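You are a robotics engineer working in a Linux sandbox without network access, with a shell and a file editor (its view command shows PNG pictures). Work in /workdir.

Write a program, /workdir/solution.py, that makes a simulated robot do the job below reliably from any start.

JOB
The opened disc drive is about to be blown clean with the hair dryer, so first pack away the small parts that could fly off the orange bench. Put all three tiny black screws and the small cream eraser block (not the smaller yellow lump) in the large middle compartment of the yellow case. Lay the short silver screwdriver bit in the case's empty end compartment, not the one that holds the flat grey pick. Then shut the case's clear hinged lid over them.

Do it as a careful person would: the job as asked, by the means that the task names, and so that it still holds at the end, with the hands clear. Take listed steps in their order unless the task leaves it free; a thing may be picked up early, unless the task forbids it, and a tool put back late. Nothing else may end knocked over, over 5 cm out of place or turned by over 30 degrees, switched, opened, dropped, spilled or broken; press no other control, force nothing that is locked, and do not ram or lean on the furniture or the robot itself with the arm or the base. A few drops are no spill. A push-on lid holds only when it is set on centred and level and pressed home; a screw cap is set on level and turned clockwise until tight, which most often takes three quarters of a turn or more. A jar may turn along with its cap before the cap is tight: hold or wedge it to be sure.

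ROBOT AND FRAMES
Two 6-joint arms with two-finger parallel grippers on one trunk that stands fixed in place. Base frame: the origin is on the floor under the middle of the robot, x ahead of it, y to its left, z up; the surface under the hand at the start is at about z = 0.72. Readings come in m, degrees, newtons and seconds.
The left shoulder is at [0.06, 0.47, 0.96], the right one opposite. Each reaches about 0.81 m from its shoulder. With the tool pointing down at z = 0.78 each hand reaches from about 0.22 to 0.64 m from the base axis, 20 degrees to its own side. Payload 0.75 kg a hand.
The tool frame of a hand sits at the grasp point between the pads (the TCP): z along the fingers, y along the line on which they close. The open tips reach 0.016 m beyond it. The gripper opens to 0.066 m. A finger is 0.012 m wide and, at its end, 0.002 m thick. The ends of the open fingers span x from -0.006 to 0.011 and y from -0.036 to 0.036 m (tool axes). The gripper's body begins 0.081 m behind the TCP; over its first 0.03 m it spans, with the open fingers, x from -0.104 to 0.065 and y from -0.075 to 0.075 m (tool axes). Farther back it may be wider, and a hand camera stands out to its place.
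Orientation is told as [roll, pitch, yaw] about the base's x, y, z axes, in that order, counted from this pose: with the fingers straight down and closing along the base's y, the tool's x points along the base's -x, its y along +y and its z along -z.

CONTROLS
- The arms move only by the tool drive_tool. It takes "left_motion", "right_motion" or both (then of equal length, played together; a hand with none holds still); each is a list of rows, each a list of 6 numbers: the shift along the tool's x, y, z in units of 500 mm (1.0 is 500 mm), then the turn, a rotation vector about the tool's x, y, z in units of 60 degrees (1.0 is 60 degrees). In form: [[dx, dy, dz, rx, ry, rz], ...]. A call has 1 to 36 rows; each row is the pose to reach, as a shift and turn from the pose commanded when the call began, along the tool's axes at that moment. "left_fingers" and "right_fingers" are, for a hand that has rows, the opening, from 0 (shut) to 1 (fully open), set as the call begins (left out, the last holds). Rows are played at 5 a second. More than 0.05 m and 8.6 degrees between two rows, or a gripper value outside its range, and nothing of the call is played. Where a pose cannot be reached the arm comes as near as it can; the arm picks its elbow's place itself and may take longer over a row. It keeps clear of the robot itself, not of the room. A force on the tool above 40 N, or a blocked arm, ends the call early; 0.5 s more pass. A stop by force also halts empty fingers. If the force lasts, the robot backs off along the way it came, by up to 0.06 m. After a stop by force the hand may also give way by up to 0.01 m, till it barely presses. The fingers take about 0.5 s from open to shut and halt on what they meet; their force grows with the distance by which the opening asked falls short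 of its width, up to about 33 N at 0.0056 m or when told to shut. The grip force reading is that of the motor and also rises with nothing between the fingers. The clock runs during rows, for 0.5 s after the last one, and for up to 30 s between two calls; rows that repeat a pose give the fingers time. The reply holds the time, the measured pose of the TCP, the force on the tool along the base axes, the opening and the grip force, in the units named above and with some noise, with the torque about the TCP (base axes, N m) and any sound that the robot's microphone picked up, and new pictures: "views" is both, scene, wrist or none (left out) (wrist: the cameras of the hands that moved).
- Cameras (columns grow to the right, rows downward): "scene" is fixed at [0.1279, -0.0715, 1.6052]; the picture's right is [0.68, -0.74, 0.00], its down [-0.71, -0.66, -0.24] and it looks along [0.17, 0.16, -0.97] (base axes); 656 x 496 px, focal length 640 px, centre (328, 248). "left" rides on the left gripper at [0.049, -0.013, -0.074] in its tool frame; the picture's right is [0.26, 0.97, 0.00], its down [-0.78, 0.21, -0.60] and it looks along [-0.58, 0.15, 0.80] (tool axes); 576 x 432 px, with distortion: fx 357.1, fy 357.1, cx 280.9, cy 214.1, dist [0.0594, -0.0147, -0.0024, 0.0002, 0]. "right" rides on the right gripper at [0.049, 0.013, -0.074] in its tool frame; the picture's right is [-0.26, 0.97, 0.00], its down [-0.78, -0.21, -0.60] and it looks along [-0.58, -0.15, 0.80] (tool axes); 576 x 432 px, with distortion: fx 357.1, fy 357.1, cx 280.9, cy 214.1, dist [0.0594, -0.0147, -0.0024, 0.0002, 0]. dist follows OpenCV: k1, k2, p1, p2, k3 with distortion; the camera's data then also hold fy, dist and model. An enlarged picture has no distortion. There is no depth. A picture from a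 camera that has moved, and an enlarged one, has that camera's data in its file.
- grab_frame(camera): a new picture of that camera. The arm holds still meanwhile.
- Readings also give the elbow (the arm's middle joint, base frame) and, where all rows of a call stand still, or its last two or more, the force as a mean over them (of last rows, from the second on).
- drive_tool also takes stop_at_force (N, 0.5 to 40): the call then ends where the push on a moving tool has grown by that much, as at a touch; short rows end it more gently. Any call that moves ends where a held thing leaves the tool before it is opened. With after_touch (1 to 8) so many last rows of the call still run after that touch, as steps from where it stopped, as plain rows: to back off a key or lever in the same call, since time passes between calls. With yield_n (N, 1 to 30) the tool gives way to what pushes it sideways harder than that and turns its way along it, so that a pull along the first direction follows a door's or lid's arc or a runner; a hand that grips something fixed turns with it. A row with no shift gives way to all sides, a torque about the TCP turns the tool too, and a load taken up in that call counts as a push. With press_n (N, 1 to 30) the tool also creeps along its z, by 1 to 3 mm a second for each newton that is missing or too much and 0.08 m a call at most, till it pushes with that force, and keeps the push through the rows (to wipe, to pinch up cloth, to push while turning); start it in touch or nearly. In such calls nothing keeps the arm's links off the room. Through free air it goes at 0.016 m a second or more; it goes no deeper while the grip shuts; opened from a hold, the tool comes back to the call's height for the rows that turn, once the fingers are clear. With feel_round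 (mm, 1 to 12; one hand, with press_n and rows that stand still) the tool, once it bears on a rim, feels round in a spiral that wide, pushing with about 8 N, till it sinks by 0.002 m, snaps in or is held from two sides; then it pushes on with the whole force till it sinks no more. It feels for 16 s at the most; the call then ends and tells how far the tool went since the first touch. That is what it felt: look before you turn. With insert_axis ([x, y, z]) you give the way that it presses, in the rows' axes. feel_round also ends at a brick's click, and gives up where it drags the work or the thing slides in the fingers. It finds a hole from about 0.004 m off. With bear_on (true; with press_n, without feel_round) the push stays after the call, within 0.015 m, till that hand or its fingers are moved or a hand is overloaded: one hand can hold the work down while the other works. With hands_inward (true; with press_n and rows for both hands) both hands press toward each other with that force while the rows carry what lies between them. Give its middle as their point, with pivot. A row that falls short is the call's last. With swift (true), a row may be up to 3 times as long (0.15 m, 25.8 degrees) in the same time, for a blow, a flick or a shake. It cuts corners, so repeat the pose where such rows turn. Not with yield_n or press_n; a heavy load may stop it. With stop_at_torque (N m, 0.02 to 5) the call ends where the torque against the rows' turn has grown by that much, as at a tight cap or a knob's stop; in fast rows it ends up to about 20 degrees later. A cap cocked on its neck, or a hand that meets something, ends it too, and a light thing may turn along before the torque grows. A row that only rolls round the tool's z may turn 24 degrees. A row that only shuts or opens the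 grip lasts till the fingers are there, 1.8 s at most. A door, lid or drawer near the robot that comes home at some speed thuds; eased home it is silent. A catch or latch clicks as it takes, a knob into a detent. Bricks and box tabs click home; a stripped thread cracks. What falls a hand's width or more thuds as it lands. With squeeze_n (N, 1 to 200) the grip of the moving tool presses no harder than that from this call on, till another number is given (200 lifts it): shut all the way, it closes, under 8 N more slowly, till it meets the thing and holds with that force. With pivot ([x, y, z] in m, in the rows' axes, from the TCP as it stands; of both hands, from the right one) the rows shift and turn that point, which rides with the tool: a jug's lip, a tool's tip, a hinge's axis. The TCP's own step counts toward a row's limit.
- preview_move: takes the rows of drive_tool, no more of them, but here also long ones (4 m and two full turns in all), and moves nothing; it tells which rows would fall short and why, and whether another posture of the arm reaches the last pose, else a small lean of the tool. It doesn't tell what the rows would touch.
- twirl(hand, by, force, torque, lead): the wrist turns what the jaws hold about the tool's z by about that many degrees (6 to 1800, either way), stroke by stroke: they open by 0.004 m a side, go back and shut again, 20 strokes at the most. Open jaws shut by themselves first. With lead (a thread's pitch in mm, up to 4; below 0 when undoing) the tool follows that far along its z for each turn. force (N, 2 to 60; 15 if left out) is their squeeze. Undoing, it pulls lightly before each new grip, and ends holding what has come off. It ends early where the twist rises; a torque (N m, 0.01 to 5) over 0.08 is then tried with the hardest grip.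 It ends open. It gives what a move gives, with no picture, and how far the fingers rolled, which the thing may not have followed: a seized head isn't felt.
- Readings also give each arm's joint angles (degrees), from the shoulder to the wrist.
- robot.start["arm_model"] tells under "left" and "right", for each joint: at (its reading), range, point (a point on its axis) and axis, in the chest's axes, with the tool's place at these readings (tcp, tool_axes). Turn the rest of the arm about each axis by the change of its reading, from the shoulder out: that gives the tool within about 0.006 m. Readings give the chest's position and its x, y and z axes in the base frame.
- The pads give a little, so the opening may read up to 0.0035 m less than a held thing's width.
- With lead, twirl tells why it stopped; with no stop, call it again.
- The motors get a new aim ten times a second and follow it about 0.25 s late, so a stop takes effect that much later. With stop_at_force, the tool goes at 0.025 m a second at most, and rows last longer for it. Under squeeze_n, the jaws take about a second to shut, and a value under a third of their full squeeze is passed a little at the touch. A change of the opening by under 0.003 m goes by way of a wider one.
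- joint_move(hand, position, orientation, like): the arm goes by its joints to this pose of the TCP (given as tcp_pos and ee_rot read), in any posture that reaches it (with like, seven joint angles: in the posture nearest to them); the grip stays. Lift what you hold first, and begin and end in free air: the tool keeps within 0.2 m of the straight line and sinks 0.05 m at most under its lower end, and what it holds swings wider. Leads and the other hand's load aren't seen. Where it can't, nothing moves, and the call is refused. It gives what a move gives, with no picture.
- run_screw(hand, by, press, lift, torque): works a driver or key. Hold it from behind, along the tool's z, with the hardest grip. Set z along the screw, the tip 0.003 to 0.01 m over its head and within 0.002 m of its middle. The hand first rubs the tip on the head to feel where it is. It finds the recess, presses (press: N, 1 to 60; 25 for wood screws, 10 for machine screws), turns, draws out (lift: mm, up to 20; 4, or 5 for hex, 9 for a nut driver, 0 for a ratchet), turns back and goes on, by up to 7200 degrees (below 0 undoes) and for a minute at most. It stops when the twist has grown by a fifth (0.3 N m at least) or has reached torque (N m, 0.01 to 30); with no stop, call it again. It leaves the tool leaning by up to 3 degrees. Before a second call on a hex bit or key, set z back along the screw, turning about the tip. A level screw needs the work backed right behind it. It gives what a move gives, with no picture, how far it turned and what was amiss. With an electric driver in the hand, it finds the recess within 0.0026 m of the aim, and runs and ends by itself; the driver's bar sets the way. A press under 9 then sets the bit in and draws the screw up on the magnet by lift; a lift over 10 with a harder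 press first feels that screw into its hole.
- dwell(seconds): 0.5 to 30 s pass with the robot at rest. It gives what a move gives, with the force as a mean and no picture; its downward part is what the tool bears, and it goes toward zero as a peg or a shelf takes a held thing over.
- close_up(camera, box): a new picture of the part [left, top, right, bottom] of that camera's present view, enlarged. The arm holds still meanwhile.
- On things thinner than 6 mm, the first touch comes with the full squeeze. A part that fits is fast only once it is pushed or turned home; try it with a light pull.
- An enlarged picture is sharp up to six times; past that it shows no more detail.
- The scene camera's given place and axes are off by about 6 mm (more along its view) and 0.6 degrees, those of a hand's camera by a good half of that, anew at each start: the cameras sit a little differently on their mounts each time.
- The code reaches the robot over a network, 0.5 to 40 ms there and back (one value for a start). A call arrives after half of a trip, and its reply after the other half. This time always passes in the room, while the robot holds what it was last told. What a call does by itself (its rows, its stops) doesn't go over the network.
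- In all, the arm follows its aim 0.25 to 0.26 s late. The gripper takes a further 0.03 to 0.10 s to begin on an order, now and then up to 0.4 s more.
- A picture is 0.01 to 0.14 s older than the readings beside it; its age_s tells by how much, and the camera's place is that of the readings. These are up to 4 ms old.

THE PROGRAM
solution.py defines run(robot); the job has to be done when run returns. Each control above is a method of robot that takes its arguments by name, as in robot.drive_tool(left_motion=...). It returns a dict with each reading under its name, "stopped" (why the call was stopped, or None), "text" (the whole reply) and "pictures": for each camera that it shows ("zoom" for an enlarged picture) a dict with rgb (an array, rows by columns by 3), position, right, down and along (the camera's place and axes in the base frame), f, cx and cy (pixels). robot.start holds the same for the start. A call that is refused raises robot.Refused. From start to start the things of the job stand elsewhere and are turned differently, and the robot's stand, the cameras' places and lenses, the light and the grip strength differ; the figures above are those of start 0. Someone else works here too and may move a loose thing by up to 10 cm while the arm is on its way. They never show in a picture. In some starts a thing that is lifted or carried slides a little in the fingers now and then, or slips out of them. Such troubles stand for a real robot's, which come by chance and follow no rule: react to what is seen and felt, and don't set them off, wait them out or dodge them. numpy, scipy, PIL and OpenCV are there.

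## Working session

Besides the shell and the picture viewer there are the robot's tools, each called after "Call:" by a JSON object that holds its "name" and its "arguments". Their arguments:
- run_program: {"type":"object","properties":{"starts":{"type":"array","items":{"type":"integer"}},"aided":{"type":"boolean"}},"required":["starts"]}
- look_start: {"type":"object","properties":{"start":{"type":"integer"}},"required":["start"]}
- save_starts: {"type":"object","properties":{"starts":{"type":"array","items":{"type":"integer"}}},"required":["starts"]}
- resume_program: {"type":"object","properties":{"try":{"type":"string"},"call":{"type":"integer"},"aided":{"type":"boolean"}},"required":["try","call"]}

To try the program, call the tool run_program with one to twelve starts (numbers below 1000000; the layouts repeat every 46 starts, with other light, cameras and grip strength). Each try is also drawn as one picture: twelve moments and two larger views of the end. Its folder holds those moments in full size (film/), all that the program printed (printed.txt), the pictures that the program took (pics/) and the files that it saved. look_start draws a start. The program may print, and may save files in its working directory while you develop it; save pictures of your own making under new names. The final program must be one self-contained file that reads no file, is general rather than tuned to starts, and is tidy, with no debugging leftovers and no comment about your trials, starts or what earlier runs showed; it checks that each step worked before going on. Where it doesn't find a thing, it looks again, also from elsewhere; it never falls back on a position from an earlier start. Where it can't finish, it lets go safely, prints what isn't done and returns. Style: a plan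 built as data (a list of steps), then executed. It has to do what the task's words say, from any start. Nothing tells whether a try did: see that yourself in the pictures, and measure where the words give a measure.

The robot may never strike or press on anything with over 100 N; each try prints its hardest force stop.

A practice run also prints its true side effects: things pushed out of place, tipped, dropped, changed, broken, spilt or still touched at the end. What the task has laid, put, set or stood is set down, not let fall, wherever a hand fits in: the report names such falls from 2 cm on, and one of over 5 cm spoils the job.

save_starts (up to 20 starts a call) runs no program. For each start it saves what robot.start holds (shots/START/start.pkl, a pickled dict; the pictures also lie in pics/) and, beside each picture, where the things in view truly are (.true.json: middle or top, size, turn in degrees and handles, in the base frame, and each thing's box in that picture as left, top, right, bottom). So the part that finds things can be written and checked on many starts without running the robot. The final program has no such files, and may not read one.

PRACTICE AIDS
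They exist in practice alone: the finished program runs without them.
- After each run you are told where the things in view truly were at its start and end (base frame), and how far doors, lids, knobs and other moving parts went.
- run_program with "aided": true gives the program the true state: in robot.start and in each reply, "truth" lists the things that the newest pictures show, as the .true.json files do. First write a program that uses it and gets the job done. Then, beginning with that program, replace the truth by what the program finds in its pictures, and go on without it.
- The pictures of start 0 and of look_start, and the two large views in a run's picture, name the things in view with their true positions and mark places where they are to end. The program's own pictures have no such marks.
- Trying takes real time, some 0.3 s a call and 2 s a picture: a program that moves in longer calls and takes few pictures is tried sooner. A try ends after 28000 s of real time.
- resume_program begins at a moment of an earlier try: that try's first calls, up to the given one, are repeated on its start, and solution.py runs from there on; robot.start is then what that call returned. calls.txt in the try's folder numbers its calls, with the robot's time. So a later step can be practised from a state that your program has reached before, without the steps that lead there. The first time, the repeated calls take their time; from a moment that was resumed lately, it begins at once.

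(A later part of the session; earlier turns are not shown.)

```bash
cd /workdir && ls && wc -l parts/*.py && cat parts/10_base.py && cat parts/50_arm.py
```

```text
dev
parts
pics
runs
shots
solution.py
src.py
start0
view
  213 parts/10_base.py
  151 parts/20_case.py
  158 parts/30_parts.py
   64 parts/40_room.py
  252 parts/50_arm.py
  243 parts/60_grips.py
  350 parts/70_job.py
 1431 total
"""Pack the screws, the eraser and the bit into the yellow case and shut its lid.

The scene camera maps the bench. Each arm calibrates its joints and its camera
on the rim of the case, and every grasp and release is then aimed with the hand
camera. The steps of the job are listed in PLAN at the end of the file.
"""
import itertools
from collections import Counter
from contextlib import suppress
from dataclasses import dataclass, replace
from typing import Callable

import cv2
import numpy as np
from scipy import ndimage
from scipy.optimize import least_squares
from scipy.spatial.transform import Rotation

MM = 0.001
DEG = np.pi / 180
BENCH_Z = 0.72
UP = np.array([0.0, 0.0, 1.0])


class Trouble(Exception):
    """A step did not work."""


# ---------------------------------------------------------------- geometry

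def pose(position=(0, 0, 0), rotation=np.eye(3)):
    position = np.asarray(position, float)
    frames = np.zeros(np.broadcast_shapes(position.shape[:-1], rotation.shape[:-2]) + (4, 4))
    frames[..., :3, :3], frames[..., :3, 3], frames[..., 3, 3] = rotation, position, 1
    return frames


def turn(axis, angle):
    """Rotation matrices about the x (0), y (1) or z (2) axis."""
    a, b = (axis + 1) % 3, (axis + 2) % 3
    matrix = np.zeros(np.shape(angle) + (3, 3))
    matrix[..., axis, axis] = 1
    matrix[..., a, a] = matrix[..., b, b] = np.cos(angle)
    matrix[..., b, a], matrix[..., a, b] = np.sin(angle), -np.sin(angle)
    return matrix


def nudge(six):
    """The pose made of a shift and a rotation vector."""
    return pose(six[:3], cv2.Rodrigues(np.asarray(six[3:], float))[0])


def invert(frame):
    return np.linalg.inv(frame)


def carry(frame, points):
    """Points given in a frame, in the frame's parent."""
    return np.asarray(points) @ frame[:3, :3].T + frame[:3, 3]


def shifted(frame, shift):
    return pose(frame[..., :3, 3] + shift, frame[..., :3, :3])


def on_bench(xy, yaw=0.0):
    return pose([xy[0], xy[1], BENCH_Z], turn(2, yaw))


def yaw_of(frame):
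    return np.arctan2(frame[1, 0], frame[0, 0])


def norm(vectors):
    return np.linalg.norm(vectors, axis=-1)


def unit(vectors):
    return vectors / norm(vectors)[..., None]


def wrap(angle, period=2 * np.pi):
    return (angle + period / 2) % period - period / 2


def square_round(centre, half):
    return centre + np.array(list(itertools.product((-half, half), (-half, half), (0,))))


def plane_grid(half_x, half_y, step, z):
    """Points of a level plane; columns run along x and rows along y."""
    x, y = np.meshgrid(*(np.arange(-round(h / step), round(h / step) + 1) * step for h in (half_x, half_y)))
    return np.stack([x, y, np.full_like(x, z)], axis=-1)


# ---------------------------------------------------------------- the hand's shape (tool frame)

FULL_GAP = 66 * MM
# Any smaller opening is taken as an order to shut.
LEAST_GAP = 1.35 * MM
TIP = np.array([3, 0, 16]) * MM
# Sections of a finger in mm: z, least x, greatest x, inner and outer face beyond half the gap.
FINGER_SECTIONS = np.array([[16, -2.5, 8.5, 0, 1.5], [-20, -16, 18, 3, 19], [-35, -22, 24, 5, 25],
                            [-48, -27, 32, 6, 28], [-78, -18, 24, 7, 28]]) * MM
# Corners of the rail, the hand camera, the camera bracket and the wrist.
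HAND_BLOCKS = np.array([[[-20, -75, -105], [24, 75, -79]], [[24, -26, -97], [65, 26, -73]],
                        [[-112, -25, -140], [-35, 25, -98]], [[-36, -36, -220], [36, 36, -105]]]) * MM


def finger_points(gap, side):
    heights = TIP[2] - np.array([0, 3, 6, 9, 12, 15, 18, 23, 29, 36, 43, 51, 58, 64, 72, 80, 88]) * MM
    low, high, inner, outer = (np.interp(-heights, -FINGER_SECTIONS[:, 0], FINGER_SECTIONS[:, k])
                               for k in range(1, 5))
    lines = [*itertools.product((low, high), (inner, outer)), ((low + high) / 2, outer)]
    return np.vstack([np.c_[x, side * (gap / 2 + y), heights] for x, y in lines])


def block_points(corners, spacing):
    """Points along the edges of a box."""
    axes = [np.linspace(a, b, 2 + int((b - a) / spacing)) for a, b in zip(*corners)]
    points = np.array(list(itertools.product(*axes)))
    return points[((points == corners[0]) | (points == corners[1])).sum(axis=1) >= 2]


def block_distance(points, corners):
    beyond = np.abs(points - corners.mean(axis=0)) - (corners[1] - corners[0]) / 2
    return norm(np.maximum(beyond, 0)) + np.minimum(beyond.max(axis=-1), 0)


BODY_POINTS = np.vstack([block_points(block, 16 * MM) for block in HAND_BLOCKS])


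def hand_points(gap):
    return np.vstack([finger_points(gap, 1), finger_points(gap, -1), BODY_POINTS])


def tip_of(frames):
    return frames[..., :3, :3] @ TIP + frames[..., :3, 3]


def pose_for_tip(tip, rotation):
    return pose(tip - rotation @ TIP, rotation)


# ---------------------------------------------------------------- pictures

def camera_of(picture):
    axes = np.array([picture["right"], picture["down"], picture["along"]]).T
    return pose(picture["position"], Rotation.from_matrix(axes).as_matrix())


class View:
    """A picture without distortion and the place of its camera."""

    def __init__(self, picture, camera):
        self.rgb = np.asarray(picture["rgb"], np.float32)
        self.focal, self.centre = picture["f"], np.array([picture["cx"], picture["cy"]])
        self.camera = camera
        self.clear = np.ones(self.rgb.shape[:2], np.uint8)

    def project(self, points):
        local = carry(invert(self.camera), points)
        return local[..., :2] / np.maximum(local[..., 2:], MM) * self.focal + self.centre

    def rays(self, pixels):
        """Directions of pixels in the camera's own frame."""
        flat = (np.asarray(pixels, float) - self.centre) / self.focal
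        return np.concatenate([flat, np.ones_like(flat[..., :1])], axis=-1)

    def ground(self, pixels, z):
        return hit_level(self.camera, self.rays(pixels), z)

    def pixel_size(self, point):
        return carry(invert(self.camera), point)[2] / self.focal

    def sample(self, points):
        """Colours at a grid of points, and which of the points are in clear view."""
        pixels = np.clip(self.project(points), -99, 9999).astype(np.float32)
        return (cv2.remap(self.rgb, pixels, None, cv2.INTER_LINEAR, borderMode=cv2.BORDER_REPLICATE),
                cv2.remap(self.clear, pixels, None, cv2.INTER_NEAREST) > 0)

    def hide_fingers(self, tool, gap):
        for side in (1, -1):
            sections = finger_points(gap, side).reshape(5, -1, 3)
            for k in range(sections.shape[1] - 1):
                pixels = self.project(carry(tool, sections[:, k:k + 2].reshape(-1, 3)))
                cv2.fillConvexPoly(self.clear, cv2.convexHull(pixels.astype(np.int32)), 0)


def hit_level(camera, rays, z):
    """Where rays of a camera meet the level plane at height z."""
    directions = rays @ camera[:3, :3].T
    return camera[:3, 3] + directions * (z - camera[2, 3]) / np.minimum(directions[..., 2:], -1e-3)


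def zoom_box(view, points, least=0):
    """The part of a whole view that holds the points, in the view's own proportions."""
    size = np.array(view.rgb.shape[1::-1])
    pixels = np.clip(view.project(points), 0, size)
    low, high = pixels.min(axis=0), pixels.max(axis=0)
    span = size * np.clip(((high - low) / size).max(), max(least, 1 / 6), 1)
    corner = np.clip((low + high - span) / 2, 0, size - span)
    return [int(v) for v in np.r_[corner, corner + span]]


def channels(rgb, blur):
    return cv2.split(cv2.GaussianBlur(rgb, (0, 0), blur))


def is_yellow(red, green, blue):
    return (green - blue > 0.52 * (red - blue)) & (red - blue > 0.5 * red) & (red > 60) & (green < 1.1 * red)


# ---------------------------------------------------------------- the arms

UPPER_ARM = np.array([0.06, 0.0, 0.3])
FOREARM = 0.3
HAND_LENGTH = 0.2
MOVING_JOINTS = [0, 1, 3, 4, 5, 6]
DOWN = np.diag([-1.0, 1.0, -1.0])
FRICTION = np.array([0.13, 1.05, 0.25, 0.06, 0.05, 0.05]) * DEG
# Likely errors of the six joint readings, of the camera's mount and of the shoulder's place.
ERROR_SPREAD = np.r_[np.array([1.5, 0.5, 0.5, 3.5, 3.5, 3.5]) * DEG, np.array([3, 3, 6]) * MM, [0.35 * DEG] * 3,
                     np.array([12, 12, 0.3]) * MM]


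def forward(joints):
    """Poses of the tool about the shoulder."""
    waist, shoulder, elbow, roll, bend, spin = np.moveaxis(joints, -1, 0)
    upper = turn(2, waist) @ turn(1, shoulder)
    fore = upper @ turn(1, elbow)
    hand = fore @ turn(2, roll) @ turn(1, bend) @ turn(2, spin)
    return pose(upper @ UPPER_ARM + fore[..., 2] * FOREARM + hand[..., 2] * HAND_LENGTH, hand)


def inverse(frames):
    """Joint angles for poses about the shoulder; NaN where they lie too far off."""
    wrist = frames[..., :3, 3] - frames[..., :3, 2] * HAND_LENGTH
    length, slant = norm(UPPER_ARM), np.arctan2(UPPER_ARM[0], UPPER_ARM[2])
    cosine = (norm(wrist) ** 2 - length ** 2 - FOREARM ** 2) / (2 * length * FOREARM)
    fold = np.arccos(np.where(np.abs(cosine) <= 1, cosine, np.nan))
    waist = np.arctan2(wrist[..., 1], wrist[..., 0])
    shoulder = (np.arctan2(norm(wrist[..., :2]), wrist[..., 2]) - slant
                - np.arctan2(FOREARM * np.sin(fold), length + FOREARM * np.cos(fold)))
    hand = turn(1, -shoulder - fold - slant) @ turn(2, -waist) @ frames[..., :3, :3]
    return np.stack([waist, shoulder, fold + slant, np.arctan2(hand[..., 1, 2], hand[..., 0, 2]),
                     np.arccos(np.clip(hand[..., 2, 2], -1, 1)), np.arctan2(hand[..., 2, 1], -hand[..., 2, 0])], -1)


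def row_between(start, frames):
    """Rows of drive_tool that lead from one pose to others."""
    change = invert(start) @ frames
    return np.c_[change[:, :3, 3] / 0.5, Rotation.from_matrix(change[:, :3, :3]).as_rotvec() / (60 * DEG)]


def lag(joints, ways):
    """How far the joints trail their aims when they turn these ways; the shoulder's lag grows with the reach."""
    frame, lags = forward(joints), ways * FRICTION
    reach = norm(frame[:2, 3] - frame[:2, 2] * HAND_LENGTH)
    lags[1] += (1.3 * lags[1] - 3.2 * DEG) * (reach - 0.43)
    return lags


class Link:
    """The robot, its latest readings and the number of clicks that it has heard."""

    def __init__(self, robot):
        self.robot, self.readings, self.clicks = robot, robot.start, 0

    def call(self, control, **arguments):
        try:
            reply = getattr(self.robot, control)(**arguments)
        except self.robot.Refused as refusal:
            raise Trouble(f"{control} was refused: {refusal}") from refusal
        if "left_tcp_pos" in reply:
            self.readings = reply
        self.clicks += "click" in str(reply.get("heard"))
        return reply

    def picture(self, camera, box=None):
        if box is None:
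            return self.call("grab_frame", camera=camera)["pictures"][camera]
        return self.call("close_up", camera=camera, box=box)["pictures"]["zoom"]


class Arm:
    """One arm, with the errors of its readings and the lag of its joints taken out."""

    def __init__(self, link, side):
        self.link, self.side = link, side
        start = link.robot.start
        model = start["arm_model"][side]
        self.shoulder = np.array(model["point"][1]) + start["chest position"]
        self.limits = np.array(model["range"])[MOVING_JOINTS].T * DEG + [[4 * DEG], [-3 * DEG]]
        self.limits[0, [2, 4]] = 28 * DEG, 15 * DEG
        self.lens = start["pictures"][side]
        self.mount = invert(self.read_pose()) @ camera_of(self.lens)
        self.errors = np.zeros(len(ERROR_SPREAD))
        self.aim, self.gap = self.joints(), self.read("finger_gap")
        self.lead, self.ways = np.zeros(6), np.zeros(6)

    def read(self, name):
        return self.link.readings[f"{self.side}_{name}"]

    def read_pose(self):
        rotation = Rotation.from_euler("xyz", self.read("ee_rot"), degrees=True).as_matrix()
        return pose(self.read("tcp_pos"), rotation @ DOWN)

    def joints(self):
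        return inverse(shifted(self.read_pose(), -self.shoulder))

    def tool_at(self, joints, errors=None):
        errors = self.errors if errors is None else errors
        return shifted(forward(joints + errors[:6]), self.shoulder + errors[12:])

    def camera_at(self, joints, errors):
        return self.tool_at(joints, errors) @ self.mount @ nudge(errors[6:12])

    def tool(self):
        return self.tool_at(self.joints())

    def tip(self):
        return tip_of(self.tool())

    def joints_for(self, frames):
        return wrap(inverse(shifted(frames, -self.shoulder - self.errors[12:])) - self.errors[:6])

    def slack(self, frames):
        """How far each pose keeps the joints from their limits; below zero where it is out of reach."""
        joints = self.joints_for(frames)
        return np.nan_to_num(np.minimum(joints - self.limits[0], self.limits[1] - joints).min(axis=-1), nan=-1.0)

    def look(self, points):
        """A close picture of the points, and the joint angles at which it was taken."""
        whole = View(self.lens, self.camera_at(self.joints(), self.errors))
        picture = self.link.picture(self.side, zoom_box(whole, points))
        joints = inverse(shifted(camera_of(picture) @ invert(self.mount), -self.shoulder))
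        view = View(picture, self.camera_at(joints, self.errors))
        view.hide_fingers(self.tool_at(joints), self.read("finger_gap"))
        return view, joints

    def path(self, stations, pace):
        """Poses that take the fingertips in straight lines through the stations, one pace apart."""
        frames, previous = [], self.tool()
        for station in stations:
            first, last = self.joints_for(previous), self.joints_for(station)
            ends = tip_of(previous), tip_of(station)
            count = int(max(norm(ends[1] - ends[0]) / pace, np.abs(last - first).max() / (6 * DEG))) + 2
            rotations = self.tool_at(np.linspace(first, last, count))[:, :3, :3]
            frames.append(pose_for_tip(np.linspace(*ends, count), rotations)[1:])
            previous = station
        return np.concatenate(frames)

    def drive(self, aims, gap=None, **options):
        """Send joint aims as rows, cutting steps that are too long for one row."""
        aims = np.vstack([self.aim, aims])
        steps = row_between(forward(aims[:-1]), forward(aims[1:]))
        cuts = np.maximum(norm(steps[:, :3]) / 0.09, norm(steps[:, 3:]) / 0.135).astype(int) + 2
        aims = np.vstack([np.linspace(a, b, count)[1:] for a, b, count in zip(aims, aims[1:], cuts)])
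        if gap is not None:
            self.gap = gap
            options[f"{self.side}_fingers"] = float(np.clip(gap / FULL_GAP, 0, 1))
        for chunk in np.array_split(aims, -(-len(aims) // 36)):
            options[f"{self.side}_motion"] = row_between(forward(self.aim), forward(chunk)).tolist()
            reply = self.link.call("drive_tool", **options)
            self.aim = chunk[-1]
            if reply["stopped"] or "out of reach" in reply["text"]:
                self.aim, self.lead, self.ways = self.joints(), np.zeros(6), np.zeros(6)
                raise Trouble(f"the {self.side} arm stopped: {reply['stopped'] or 'out of reach'}")

    def follow(self, path, gap=None, learning=0.4):
        """Move through joint positions, with each aim ahead by the lag that its joint will have."""
        previous, aims = self.joints(), []
        for joints in path:
            ways = np.where(np.abs(joints - previous) > FRICTION / 5, np.sign(joints - previous), self.ways)
            if ways[1] != self.ways[1]:
                aims.append(previous + self.lead + lag(previous, ways))
            aims.append(joints + self.lead + lag(joints, ways))
            self.ways, previous = ways, np.where((joints - previous) * ways > 0, joints, previous)
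        self.drive(aims + aims[-1:] * min(len(aims), 3), gap)
        self.lead += learning * np.clip(path[-1] - self.joints(), -1.5 * DEG, 1.5 * DEG)

    def move(self, stations, pace=35 * MM, tolerance=6 * MM, gap=None):
        """Move through free air and correct what is missing at the end; the tolerance may differ by axis."""
        path = self.path(stations, pace)
        if self.slack(path).min() < -3.5 * DEG:
            raise Trouble(f"the {self.side} arm cannot reach there")
        self.follow(self.joints_for(path), gap)
        for leeway in np.array([0, 0, 0, 0.2, 0.5, 1, 2, 4]) * MM:
            if norm((tip_of(path[-1]) - self.tip()) / (tolerance + leeway)) < 1:
                return
            self.follow(self.joints_for(path[-1:]))
        raise Trouble(f"the {self.side} arm does not get to its place")

    def glide(self, stations, pace):
        """Move slowly where the hand may touch something, without making up for what holds it back."""
        path = self.path(stations, pace)
        if self.slack(path).min() < -3.5 * DEG:
            raise Trouble(f"the {self.side} arm cannot reach there")
        self.follow(self.joints_for(path), learning=0)

    def feel_down(self, frame, depth, firmness=3.5 * MM):
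        """Go down from a pose in small steps until the fingertips stay behind by that much."""
        for sink in np.arange(0, depth + MM, 3 * MM):
            self.glide([shifted(frame, -UP * sink)], 20 * MM)
            if self.tip()[2] > tip_of(frame)[2] - sink + firmness:
                break

    def set_fingers(self, gap, rows, pressing=False, **options):
        """Open or shut the fingers; unless the hand is to keep pressing, the joints rest within their friction."""
        aim = self.aim
        if not pressing:
            self.ways = np.zeros(6)
            aim = self.joints() + self.lead + lag(self.joints(), self.ways)
        self.drive([aim] * rows, gap, **options)

    def nip(self, pressing):
        """Close lightly on a thin thing, which would take the full squeeze if the fingers were told to shut on it.

        Where they stop depends on how far they come, so several runs are tried until they feel the thing.
        """
        for gap in np.array([0, 12, 6, 17, 9, 13.5, 7.5, 18.5, 10.5]) * MM:
            if gap:
                self.set_fingers(gap, 2, pressing=True)
            self.set_fingers(LEAST_GAP, 3, pressing or gap > 0, squeeze_n=200)
            if self.read("finger_force") > 1:
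                return True
            if self.read("finger_gap") < LEAST_GAP:
                break
        return False

    def let_go(self):
        """Open by the least step that the fingers take directly, without swinging wider first."""
        self.set_fingers(self.read("finger_gap") + 5 * MM, 4)

    def holds_something(self):
        return self.gap == 0 and self.read("finger_gap") > 0.5 * MM


@dataclass(eq=False)
class Shot:
    """A view of the case from a hand, the joint angles for it, and the pieces of the rim with their rays."""
    view: View
    joints: np.ndarray
    seen: tuple

    def misses(self, arm, case, errors):
        return rim_misses(arm.camera_at(self.joints, errors), case, *self.seen)


def fit_errors(arm, case, shots, scale):
    arm.errors = robust_fit(lambda errors: np.concatenate([shot.misses(arm, case, errors) for shot in shots]),
                            arm.errors, ERROR_SPREAD, scale)


def refine_errors(arm, case, shots):
    """Trace the rim anew and fit again; returns how many shots bear the result out."""
    for gate, scale in ((2.5 * MM, 1.0), (1.5 * MM, 0.7)):
        for shot in shots:
            shot.view.camera = arm.camera_at(shot.joints, arm.errors)
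            shot.seen = trace_rim(shot.view, case, gate)
        fit_errors(arm, case, shots, scale)
    return sum(np.sum(np.abs(shot.misses(arm, case, arm.errors)) < 1) > 25 for shot in shots)
```

```bash
cd /workdir && cat parts/70_job.py
```

```text
# ---------------------------------------------------------------- the job

WORK_MIDDLE, WORK_HALF = (0.45, 0.0), (0.27, 0.46)
SEARCH_RADIUS = 0.4
MOST_MISSES = 3


class Job:
    def __init__(self, robot):
        self.link = Link(robot)
        self.arms = {side: Arm(self.link, side) for side in ("left", "right")}
        self.scene_fix = None
        self.room = None
        self.parts = []
        self.missed = []
        self.tried = []
        self.taken = Counter()

    # ---- moving about

    def travel(self, arm, goal, gap, tolerance=6 * MM):
        """Take the empty hand to a pose; the fingers are set once they are well above the bench."""
        routes = list(high_routes(arm.tool(), goal))
        route = choose_route(arm, self.room, routes, min(gap, arm.gap)) if self.room else routes[0]
        if route is None:
            raise Trouble(f"the {arm.side} hand has no free way")
        if norm(tip_of(route[0]) - arm.tip()) > 12 * MM:
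            arm.move(route[:1], 20 * MM, 12 * MM)
        if norm(tip_of(route[1]) - tip_of(goal)) > MM:
            arm.move(route[1:2], gap=gap)
            arm.move([goal], 20 * MM, tolerance)
        else:
            arm.move([goal], tolerance=tolerance, gap=gap)

    def park(self, but=None):
        for arm in self.arms.values():
            home = pose([0.28, 0.4 * np.sign(arm.shoulder[1]), 0.98], DOWN)
            if arm is not but and norm(arm.tip() - tip_of(home)) > 40 * MM:
                self.travel(arm, home, FULL_GAP, 20 * MM)

    def carry_over(self, arm, goals, width):
        """Carry a held part to above the first of the poses to which a way is free; returns that pose."""
        for goal in goals:
            route = choose_route(arm, self.room, low_routes(arm, self.room.case, raised(goal, CARRY_HEIGHT)), width)
            if route:
                for station in route:
                    arm.move([station], 20 * MM, 5 * MM)
                return goal
        raise Trouble(f"the {arm.side} hand has no free way with its load")

    # ---- looking

    def scene_view(self, box=None):
        picture = self.link.picture("scene", box)
        return View(picture, (np.eye(4) if self.scene_fix is None else self.scene_fix) @ camera_of(picture))

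    def locate_case(self, whole):
        """The case and a close view of it; the first time, the camera's place is corrected to make it lie level."""
        guess = spot_case(whole)
        if guess is None:
            raise Trouble("the yellow case is not in view")
        close = self.scene_view(zoom_box(whole, square_round(guess[:3, 3], 85 * MM)))
        first = self.scene_fix is None
        spread = np.r_[20 * MM, 20 * MM, np.array([20 * MM, 0.6 * DEG, 0.6 * DEG]) * (1 if first else 0.01), 5 * DEG]
        fits = [fit_case(close, guess @ pose(rotation=turn(2, angle)), spread, 10 * MM, np.arange(-4, 5, 2) * DEG)
                for angle in (0, np.pi)]
        found, pieces = max(fits, key=lambda fit: divider_contrast(close, fit[0]))
        if len(pieces) < 40:
            raise Trouble("the rim of the case does not show")
        case = on_bench(found[:2, 3], yaw_of(found))
        if first:
            self.scene_fix = case @ invert(found)
            whole.camera, close.camera = self.scene_fix @ whole.camera, self.scene_fix @ close.camera
        return case, close

    def bench_views(self, whole, case):
        """Enlarged views that cover the bench round the case."""
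        size = np.array(whole.rgb.shape[1::-1])
        count = int(whole.pixel_size(case[:3, 3]) / (0.65 * MM)) + 1
        points = carry(on_bench(WORK_MIDDLE), plane_grid(*WORK_HALF, 20 * MM, 0)).reshape(-1, 3)
        tiles = np.unique(whole.project(points[norm(points - case[:3, 3]) < SEARCH_RADIUS]) * count // size, axis=0)
        boxes = [np.r_[np.maximum(tile * size / count - 4, 0), np.minimum((tile + 1) * size / count + 4, size)]
                 for tile in tiles if 0 <= tile.min() and tile.max() < count]
        return [self.scene_view([int(edge) for edge in box]) for box in boxes]

    def survey(self):
        """Map the bench with both arms out of the way."""
        self.park()
        whole = self.scene_view()
        case, close = self.locate_case(whole)
        lid_view = self.scene_view(zoom_box(whole, lid_corners(case, *np.arange(0, 181, 30) * DEG)))
        patch = Patch(self.bench_views(whole, case), on_bench(WORK_MIDDLE), *WORK_HALF, 0.5 * MM)
        self.room = Room(case, measure_lid(lid_view, case), patch, whole)
        self.parts = parts_beside(patch, whole, case, self.room.lid_angle) + parts_inside(close, case)

    def calibrate(self, side):
        """Find the errors of an arm's readings from views of the case's rim."""
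        arm, case, shots = self.arms[side], self.room.case, []
        arm.errors = np.zeros_like(arm.errors)
        frames, _ = viewpoints(arm, case[:3, 3])
        if len(frames) < 6:
            raise Trouble(f"the {side} camera cannot get near the case")
        joints = arm.joints_for(frames)
        chosen = spread_out(joints * [2, 2, 1, 2, 2, 1], int(np.abs(joints[:, 5]).argmin()), 6)
        for k in sorted(chosen, key=lambda k: -joints[k, 5]):
            self.travel(arm, frames[k], FULL_GAP, 15 * MM)
            view, angles = arm.look(square_round(case[:3, 3], 85 * MM))
            found, pieces = fit_case(view, case, np.r_[[30 * MM] * 3, [6 * DEG] * 3], 55 * MM,
                                     np.arange(-14, 15, 2) * DEG, np.arange(0.91, 1.1, 0.03))
            if len(pieces) > 25:
                shots.append(Shot(view, angles, trace_rim(view, found, MM)))
                fit_errors(arm, case, shots, 2.0)
        if len(shots) < 5 or refine_errors(arm, case, shots) < 5:
            raise Trouble(f"the {side} camera's views of the case do not agree")
        self.park()
        if norm(self.locate_case(self.scene_view())[0][:3, 3] - case[:3, 3]) > 3 * MM:
            raise Trouble("the case has moved meanwhile")

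    def look_from_hand(self, arm, frame, target):
        """Add what a hand camera sees round a point to the known parts."""
        self.park(but=arm)
        self.travel(arm, frame, FULL_GAP, 15 * MM)
        view, _ = arm.look(square_round(target, 90 * MM))
        patch = Patch([view], on_bench(target), 0.12, 0.12, 0.3 * MM)
        found = parts_beside(patch, view, self.room.case, self.room.lid_angle)
        if norm(target - self.room.case[:3, 3]) < MM:
            found += parts_inside(view, self.room.case)
        self.parts += [part for part in found if not any(map(part.matches, self.parts))]

    def lookouts(self, target, count):
        """Arms and poses for looks at a point, the first from straight above."""
        options = [(arm, frame, toward) for arm in self.arms.values() for frame, toward in zip(*viewpoints(arm, target))
                   if toward[2] > 0.8]
        ways = np.array([toward for _, _, toward in options])
        for k in spread_out(ways, int(ways[:, 2].argmax()), count) if options else ():
            yield *options[k][:2], target

    def search(self, enough, widely):
        """Look into the case with the hands, and then over the bench round it, until enough has been seen."""
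        middle = self.room.case[:3, 3]
        targets = carry(on_bench(WORK_MIDDLE), plane_grid(0.15, 0.3, 0.15, 0)).reshape(-1, 3) if widely else ()
        targets = sorted((target for target in targets if not self.room.is_built_up(target)),
                         key=lambda target: norm(target - middle))
        for lookout in itertools.chain(self.lookouts(middle, 3), *(self.lookouts(target, 1) for target in targets)):
            if enough():
                return
            with suppress(Trouble):
                self.look_from_hand(*lookout)

    def find_again(self, arm, part):
        """The part as the hand camera sees it from close by."""
        half = part.kind.length / 2 + 25 * MM
        view, _ = arm.look(square_round(part.centre, half))
        patch = Patch([view], on_bench(part.centre), half + 10 * MM, half + 10 * MM, 0.2 * MM, part.in_case)
        for other in sorted(patch.parts(), key=lambda other: norm(other.centre - part.centre)):
            if other.kind is part.kind and norm(other.centre - part.centre) < (5 * MM if part.in_case else 14 * MM):
                if part.kind is SCREW:
                    other, likeness = fit_screw(view, replace(other, yaw=part.yaw))
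                else:
                    likeness = np.cos(4 * wrap(other.yaw - part.yaw, np.pi)) * (np.cos(other.yaw - part.yaw) ** 2 > 0.5)
                if likeness > 0.55:
                    return replace(other, yaw=part.yaw + wrap(other.yaw - part.yaw, np.pi))
        raise Trouble(f"the {part.kind.name} is not where it was seen")

    def sight_case(self, arm):
        """The case as the hand camera sees it from close by."""
        view, _ = arm.look(carry(self.room.case, CASE_CORNERS))
        inside = Patch([view], shifted(self.room.case, UP * (RIM - PART_HEIGHT / 2)), 62 * MM, 34 * MM, MM)
        bench_showing = np.sum((inside.morph(inside.tint, cv2.MORPH_OPEN, 6 * MM) > 0.26) & inside.clear)
        view.clear[:] = 1
        spread = np.r_[2 * MM, 2 * MM, 0.5 * MM, 0.2 * DEG, 0.2 * DEG, 1.5 * DEG]
        found, pieces = refine_case(view, self.room.case, spread, trace_rim(view, self.room.case, 4 * MM))
        if len(pieces) < 8 or bench_showing > 250:
            raise Trouble("the case is not where it was seen")
        return found

    # ---- handling a part

    def approach(self, part, spot):
        """Bring an open hand over a part; the grip is chosen anew if it lies otherwise than it seemed from afar."""
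        self.room.take_out(part)
        for _ in range(3):
            grip = plan_grip(self.arms.values(), self.room, part, spot, self.tried)
            self.tried.append(grip.touching())
            self.park(but=grip.arm)
            self.travel(grip.arm, backed_off(grip.touching(), HOVER), grip.width + GRASP_ROOM, 3.5 * MM)
            part = self.find_again(grip.arm, part)
            if part.upright == grip.part.upright and abs(part.yaw - grip.part.yaw) < 15 * DEG:
                return replace(grip, part=part)
            self.tried.pop()
        raise Trouble(f"the views of the {part.kind.name} do not agree")

    def straddle(self, grip):
        """Feel for the surface on both sides of the part and bring the open fingers to the height of the grip."""
        arm, touching = grip.arm, grip.touching()
        arm.move([backed_off(touching, 13 * MM)], 6 * MM, 2.5 * MM)
        arm.move([shifted(touching, UP * 4.5 * MM)], 3 * MM, np.array([1.5, 1.5, 2.5]) * MM)
        arm.feel_down(touching, 6 * MM, 2.5 * MM)
        grip.surface = arm.tip()[2] - tip_of(touching)[2]
        if grip.surface > 6.5 * MM:
            raise Trouble(f"the fingers do not get down beside the {grip.part.kind.name}")
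        if grip.part.upright:
            arm.move([grip.holding()], 3 * MM, np.array([1.3, 1.3, 1.0]) * MM)

    def check_hold(self, grip):
        if not grip.arm.holds_something() or not -4.5 * MM < grip.arm.read("finger_gap") - grip.width < 3 * MM:
            raise Trouble(f"the {grip.part.kind.name} is not properly in the fingers")

    def lift(self, grip):
        arm, part = grip.arm, grip.part
        self.taken[part.kind] += 1
        arm.set_fingers(0, 6, pressing=not part.upright, squeeze_n=part.kind.squeeze)
        arm.move([raised(grip.holding(), CARRY_HEIGHT, True)], 6 * MM, 5 * MM)
        self.check_hold(grip)

    def lay(self, grip, spot):
        arm = grip.arm
        release = self.carry_over(arm, plan_releases(grip, self.room, spot)[0][:12], grip.width)
        release = self.sight_case(arm) @ invert(self.room.case) @ shifted(release, UP * max(grip.surface, 0))
        arm.move([raised(release, RIM + 5 * MM + grip.height)], 5 * MM, np.array([1.2, 1.2, 2.5]) * MM)
        self.check_hold(grip)
        arm.glide([release], 3 * MM)
        tip, goal = arm.tip(), tip_of(release)
        if norm((tip - goal)[:2]) > 6 * MM or tip[2] > max(goal[2], BENCH_Z + RIM) + 3 * MM:
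            raise Trouble(f"the {grip.part.kind.name} does not go into its compartment")
        arm.let_go()
        arm.glide([raised(release, CARRY_HEIGHT)], 4 * MM)

    def put_back(self, grip):
        """Set down what the fingers hold, if possible where it came from."""
        arm, grasp = grip.arm, grip.holding()
        with suppress(Trouble):
            if norm(arm.tip() - tip_of(grasp)) > 50 * MM:
                arm.move([raised(arm.tool(), CARRY_HEIGHT)], 6 * MM)
                self.carry_over(arm, [raised(grasp, CARRY_HEIGHT, True)], arm.read("finger_gap"))
            arm.move([backed_off(grasp, 8 * MM)], 6 * MM)
        with suppress(Trouble):
            arm.feel_down(arm.tool(), arm.tip()[2] - BENCH_Z)
        arm.let_go()

    def transfer(self, part, spot):
        try:
            grip = self.approach(part, spot)
        except Trouble:
            self.missed.append(part)
            raise
        self.straddle(grip)
        try:
            self.lift(grip)
            self.lay(grip, spot)
        except Trouble:
            if grip.arm.holds_something():
                self.put_back(grip)
            raise

    # ---- the steps

    def loose(self, kind):
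        """Parts that are still to be packed, the surest first, without those that the hands keep missing."""
        misses = {part: sum(map(part.matches, self.missed)) for part in self.parts}
        parts = [part for part in self.parts if part.kind is kind and not part.packed and misses[part] < MOST_MISSES]
        return sorted(parts, key=lambda part: part.doubt + 0.3 * misses[part])

    def signs(self, kind, number):
        """Two signs that so many parts are packed: they show in their compartment, and they lie nowhere else."""
        packed = sum(part.kind is kind and part.packed for part in self.parts)
        return min(packed, self.taken[kind]) >= number, len(self.loose(kind)) <= len(kind.spots) - number

    def pack(self, kind, number):
        self.search(lambda: self.loose(kind) or all(self.signs(kind, number)), widely=True)
        if not all(self.signs(kind, number)):
            if not self.loose(kind):
                raise Trouble(f"no {kind.name} is to be seen")
            self.transfer(self.loose(kind)[0], kind.spots[number - 1])
            self.survey()
            self.search(lambda: self.signs(kind, number)[0], widely=False)
            if not any(self.signs(kind, number)):
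                raise Trouble(f"the {kind.name} is not in its compartment")
        self.tried = []
        if self.signs(kind, len(kind.spots))[0]:
            # With all of them in the case, whatever else looks like one is something different.
            self.missed += MOST_MISSES * self.loose(kind)

    def check_contents(self, kind):
        number = len(kind.spots)
        self.search(lambda: self.signs(kind, number)[0], widely=True)
        if not any(self.signs(kind, number)):
            self.pack(kind, number)

    def shut_lid(self):
        arm, arc = plan_lid_push(list(self.arms.values()), self.room)
        self.park(but=arm)
        self.travel(arm, arc[0], 0, 3 * MM)
        clicks, self.room.lid_angle = self.link.clicks, 0.0
        arm.glide(arc[1:], 5 * MM)
        for firmness in (4 * MM, 10 * MM):
            if self.link.clicks == clicks:
                arm.feel_down(arc[-1], 15 * MM, firmness)
        caught = self.link.clicks > clicks or arm.tip()[2] < tip_of(arc[-1])[2] + 4 * MM
        arm.glide([raised(arc[-1], 45 * MM)], 5 * MM)
        self.survey()
        if not caught or self.room.lid_angle > 12 * DEG:
            raise Trouble("the lid has not caught")


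@dataclass(frozen=True)
class Step:
    what: str
    action: Callable
    arguments: tuple = ()
    tries: int = 3


PLAN = [
    Step("map the bench", Job.survey),
    Step("calibrate the left arm", Job.calibrate, ("left",)),
    Step("calibrate the right arm", Job.calibrate, ("right",)),
    Step("put the first screw in the middle compartment", Job.pack, (SCREW, 1), tries=6),
    Step("put the second screw in the middle compartment", Job.pack, (SCREW, 2), tries=6),
    Step("put the third screw in the middle compartment", Job.pack, (SCREW, 3), tries=6),
    Step("put the eraser in the middle compartment", Job.pack, (ERASER, 1), tries=6),
    Step("lay the bit in the empty end compartment", Job.pack, (BIT, 1), tries=6),
    Step("check that the screws are still in the case", Job.check_contents, (SCREW,), tries=12),
    Step("check that the eraser is still in the case", Job.check_contents, (ERASER,), tries=8),
    Step("check that the bit is still in the case", Job.check_contents, (BIT,), tries=8),
    Step("shut the lid", Job.shut_lid),
    Step("take the hands clear", Job.park),
]


def carry_out(job, step):
    """Whether the step worked; after each failure the arms withdraw and the bench is mapped anew."""
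    for _ in range(step.tries):
        try:
            step.action(job, *step.arguments)
            return True
        except Trouble as trouble:
            print(f"Could not {step.what} at this attempt: {trouble}.")
        with suppress(Trouble):
            job.survey()
    return False


def run(robot):
    job = Job(robot)
    for number, step in enumerate(PLAN):
        if not carry_out(job, step):
            print("Not done: " + "; ".join(left.what for left in PLAN[number:]) + ".")
            return
    print("The screws, the eraser and the bit are packed and the lid is shut.")
```

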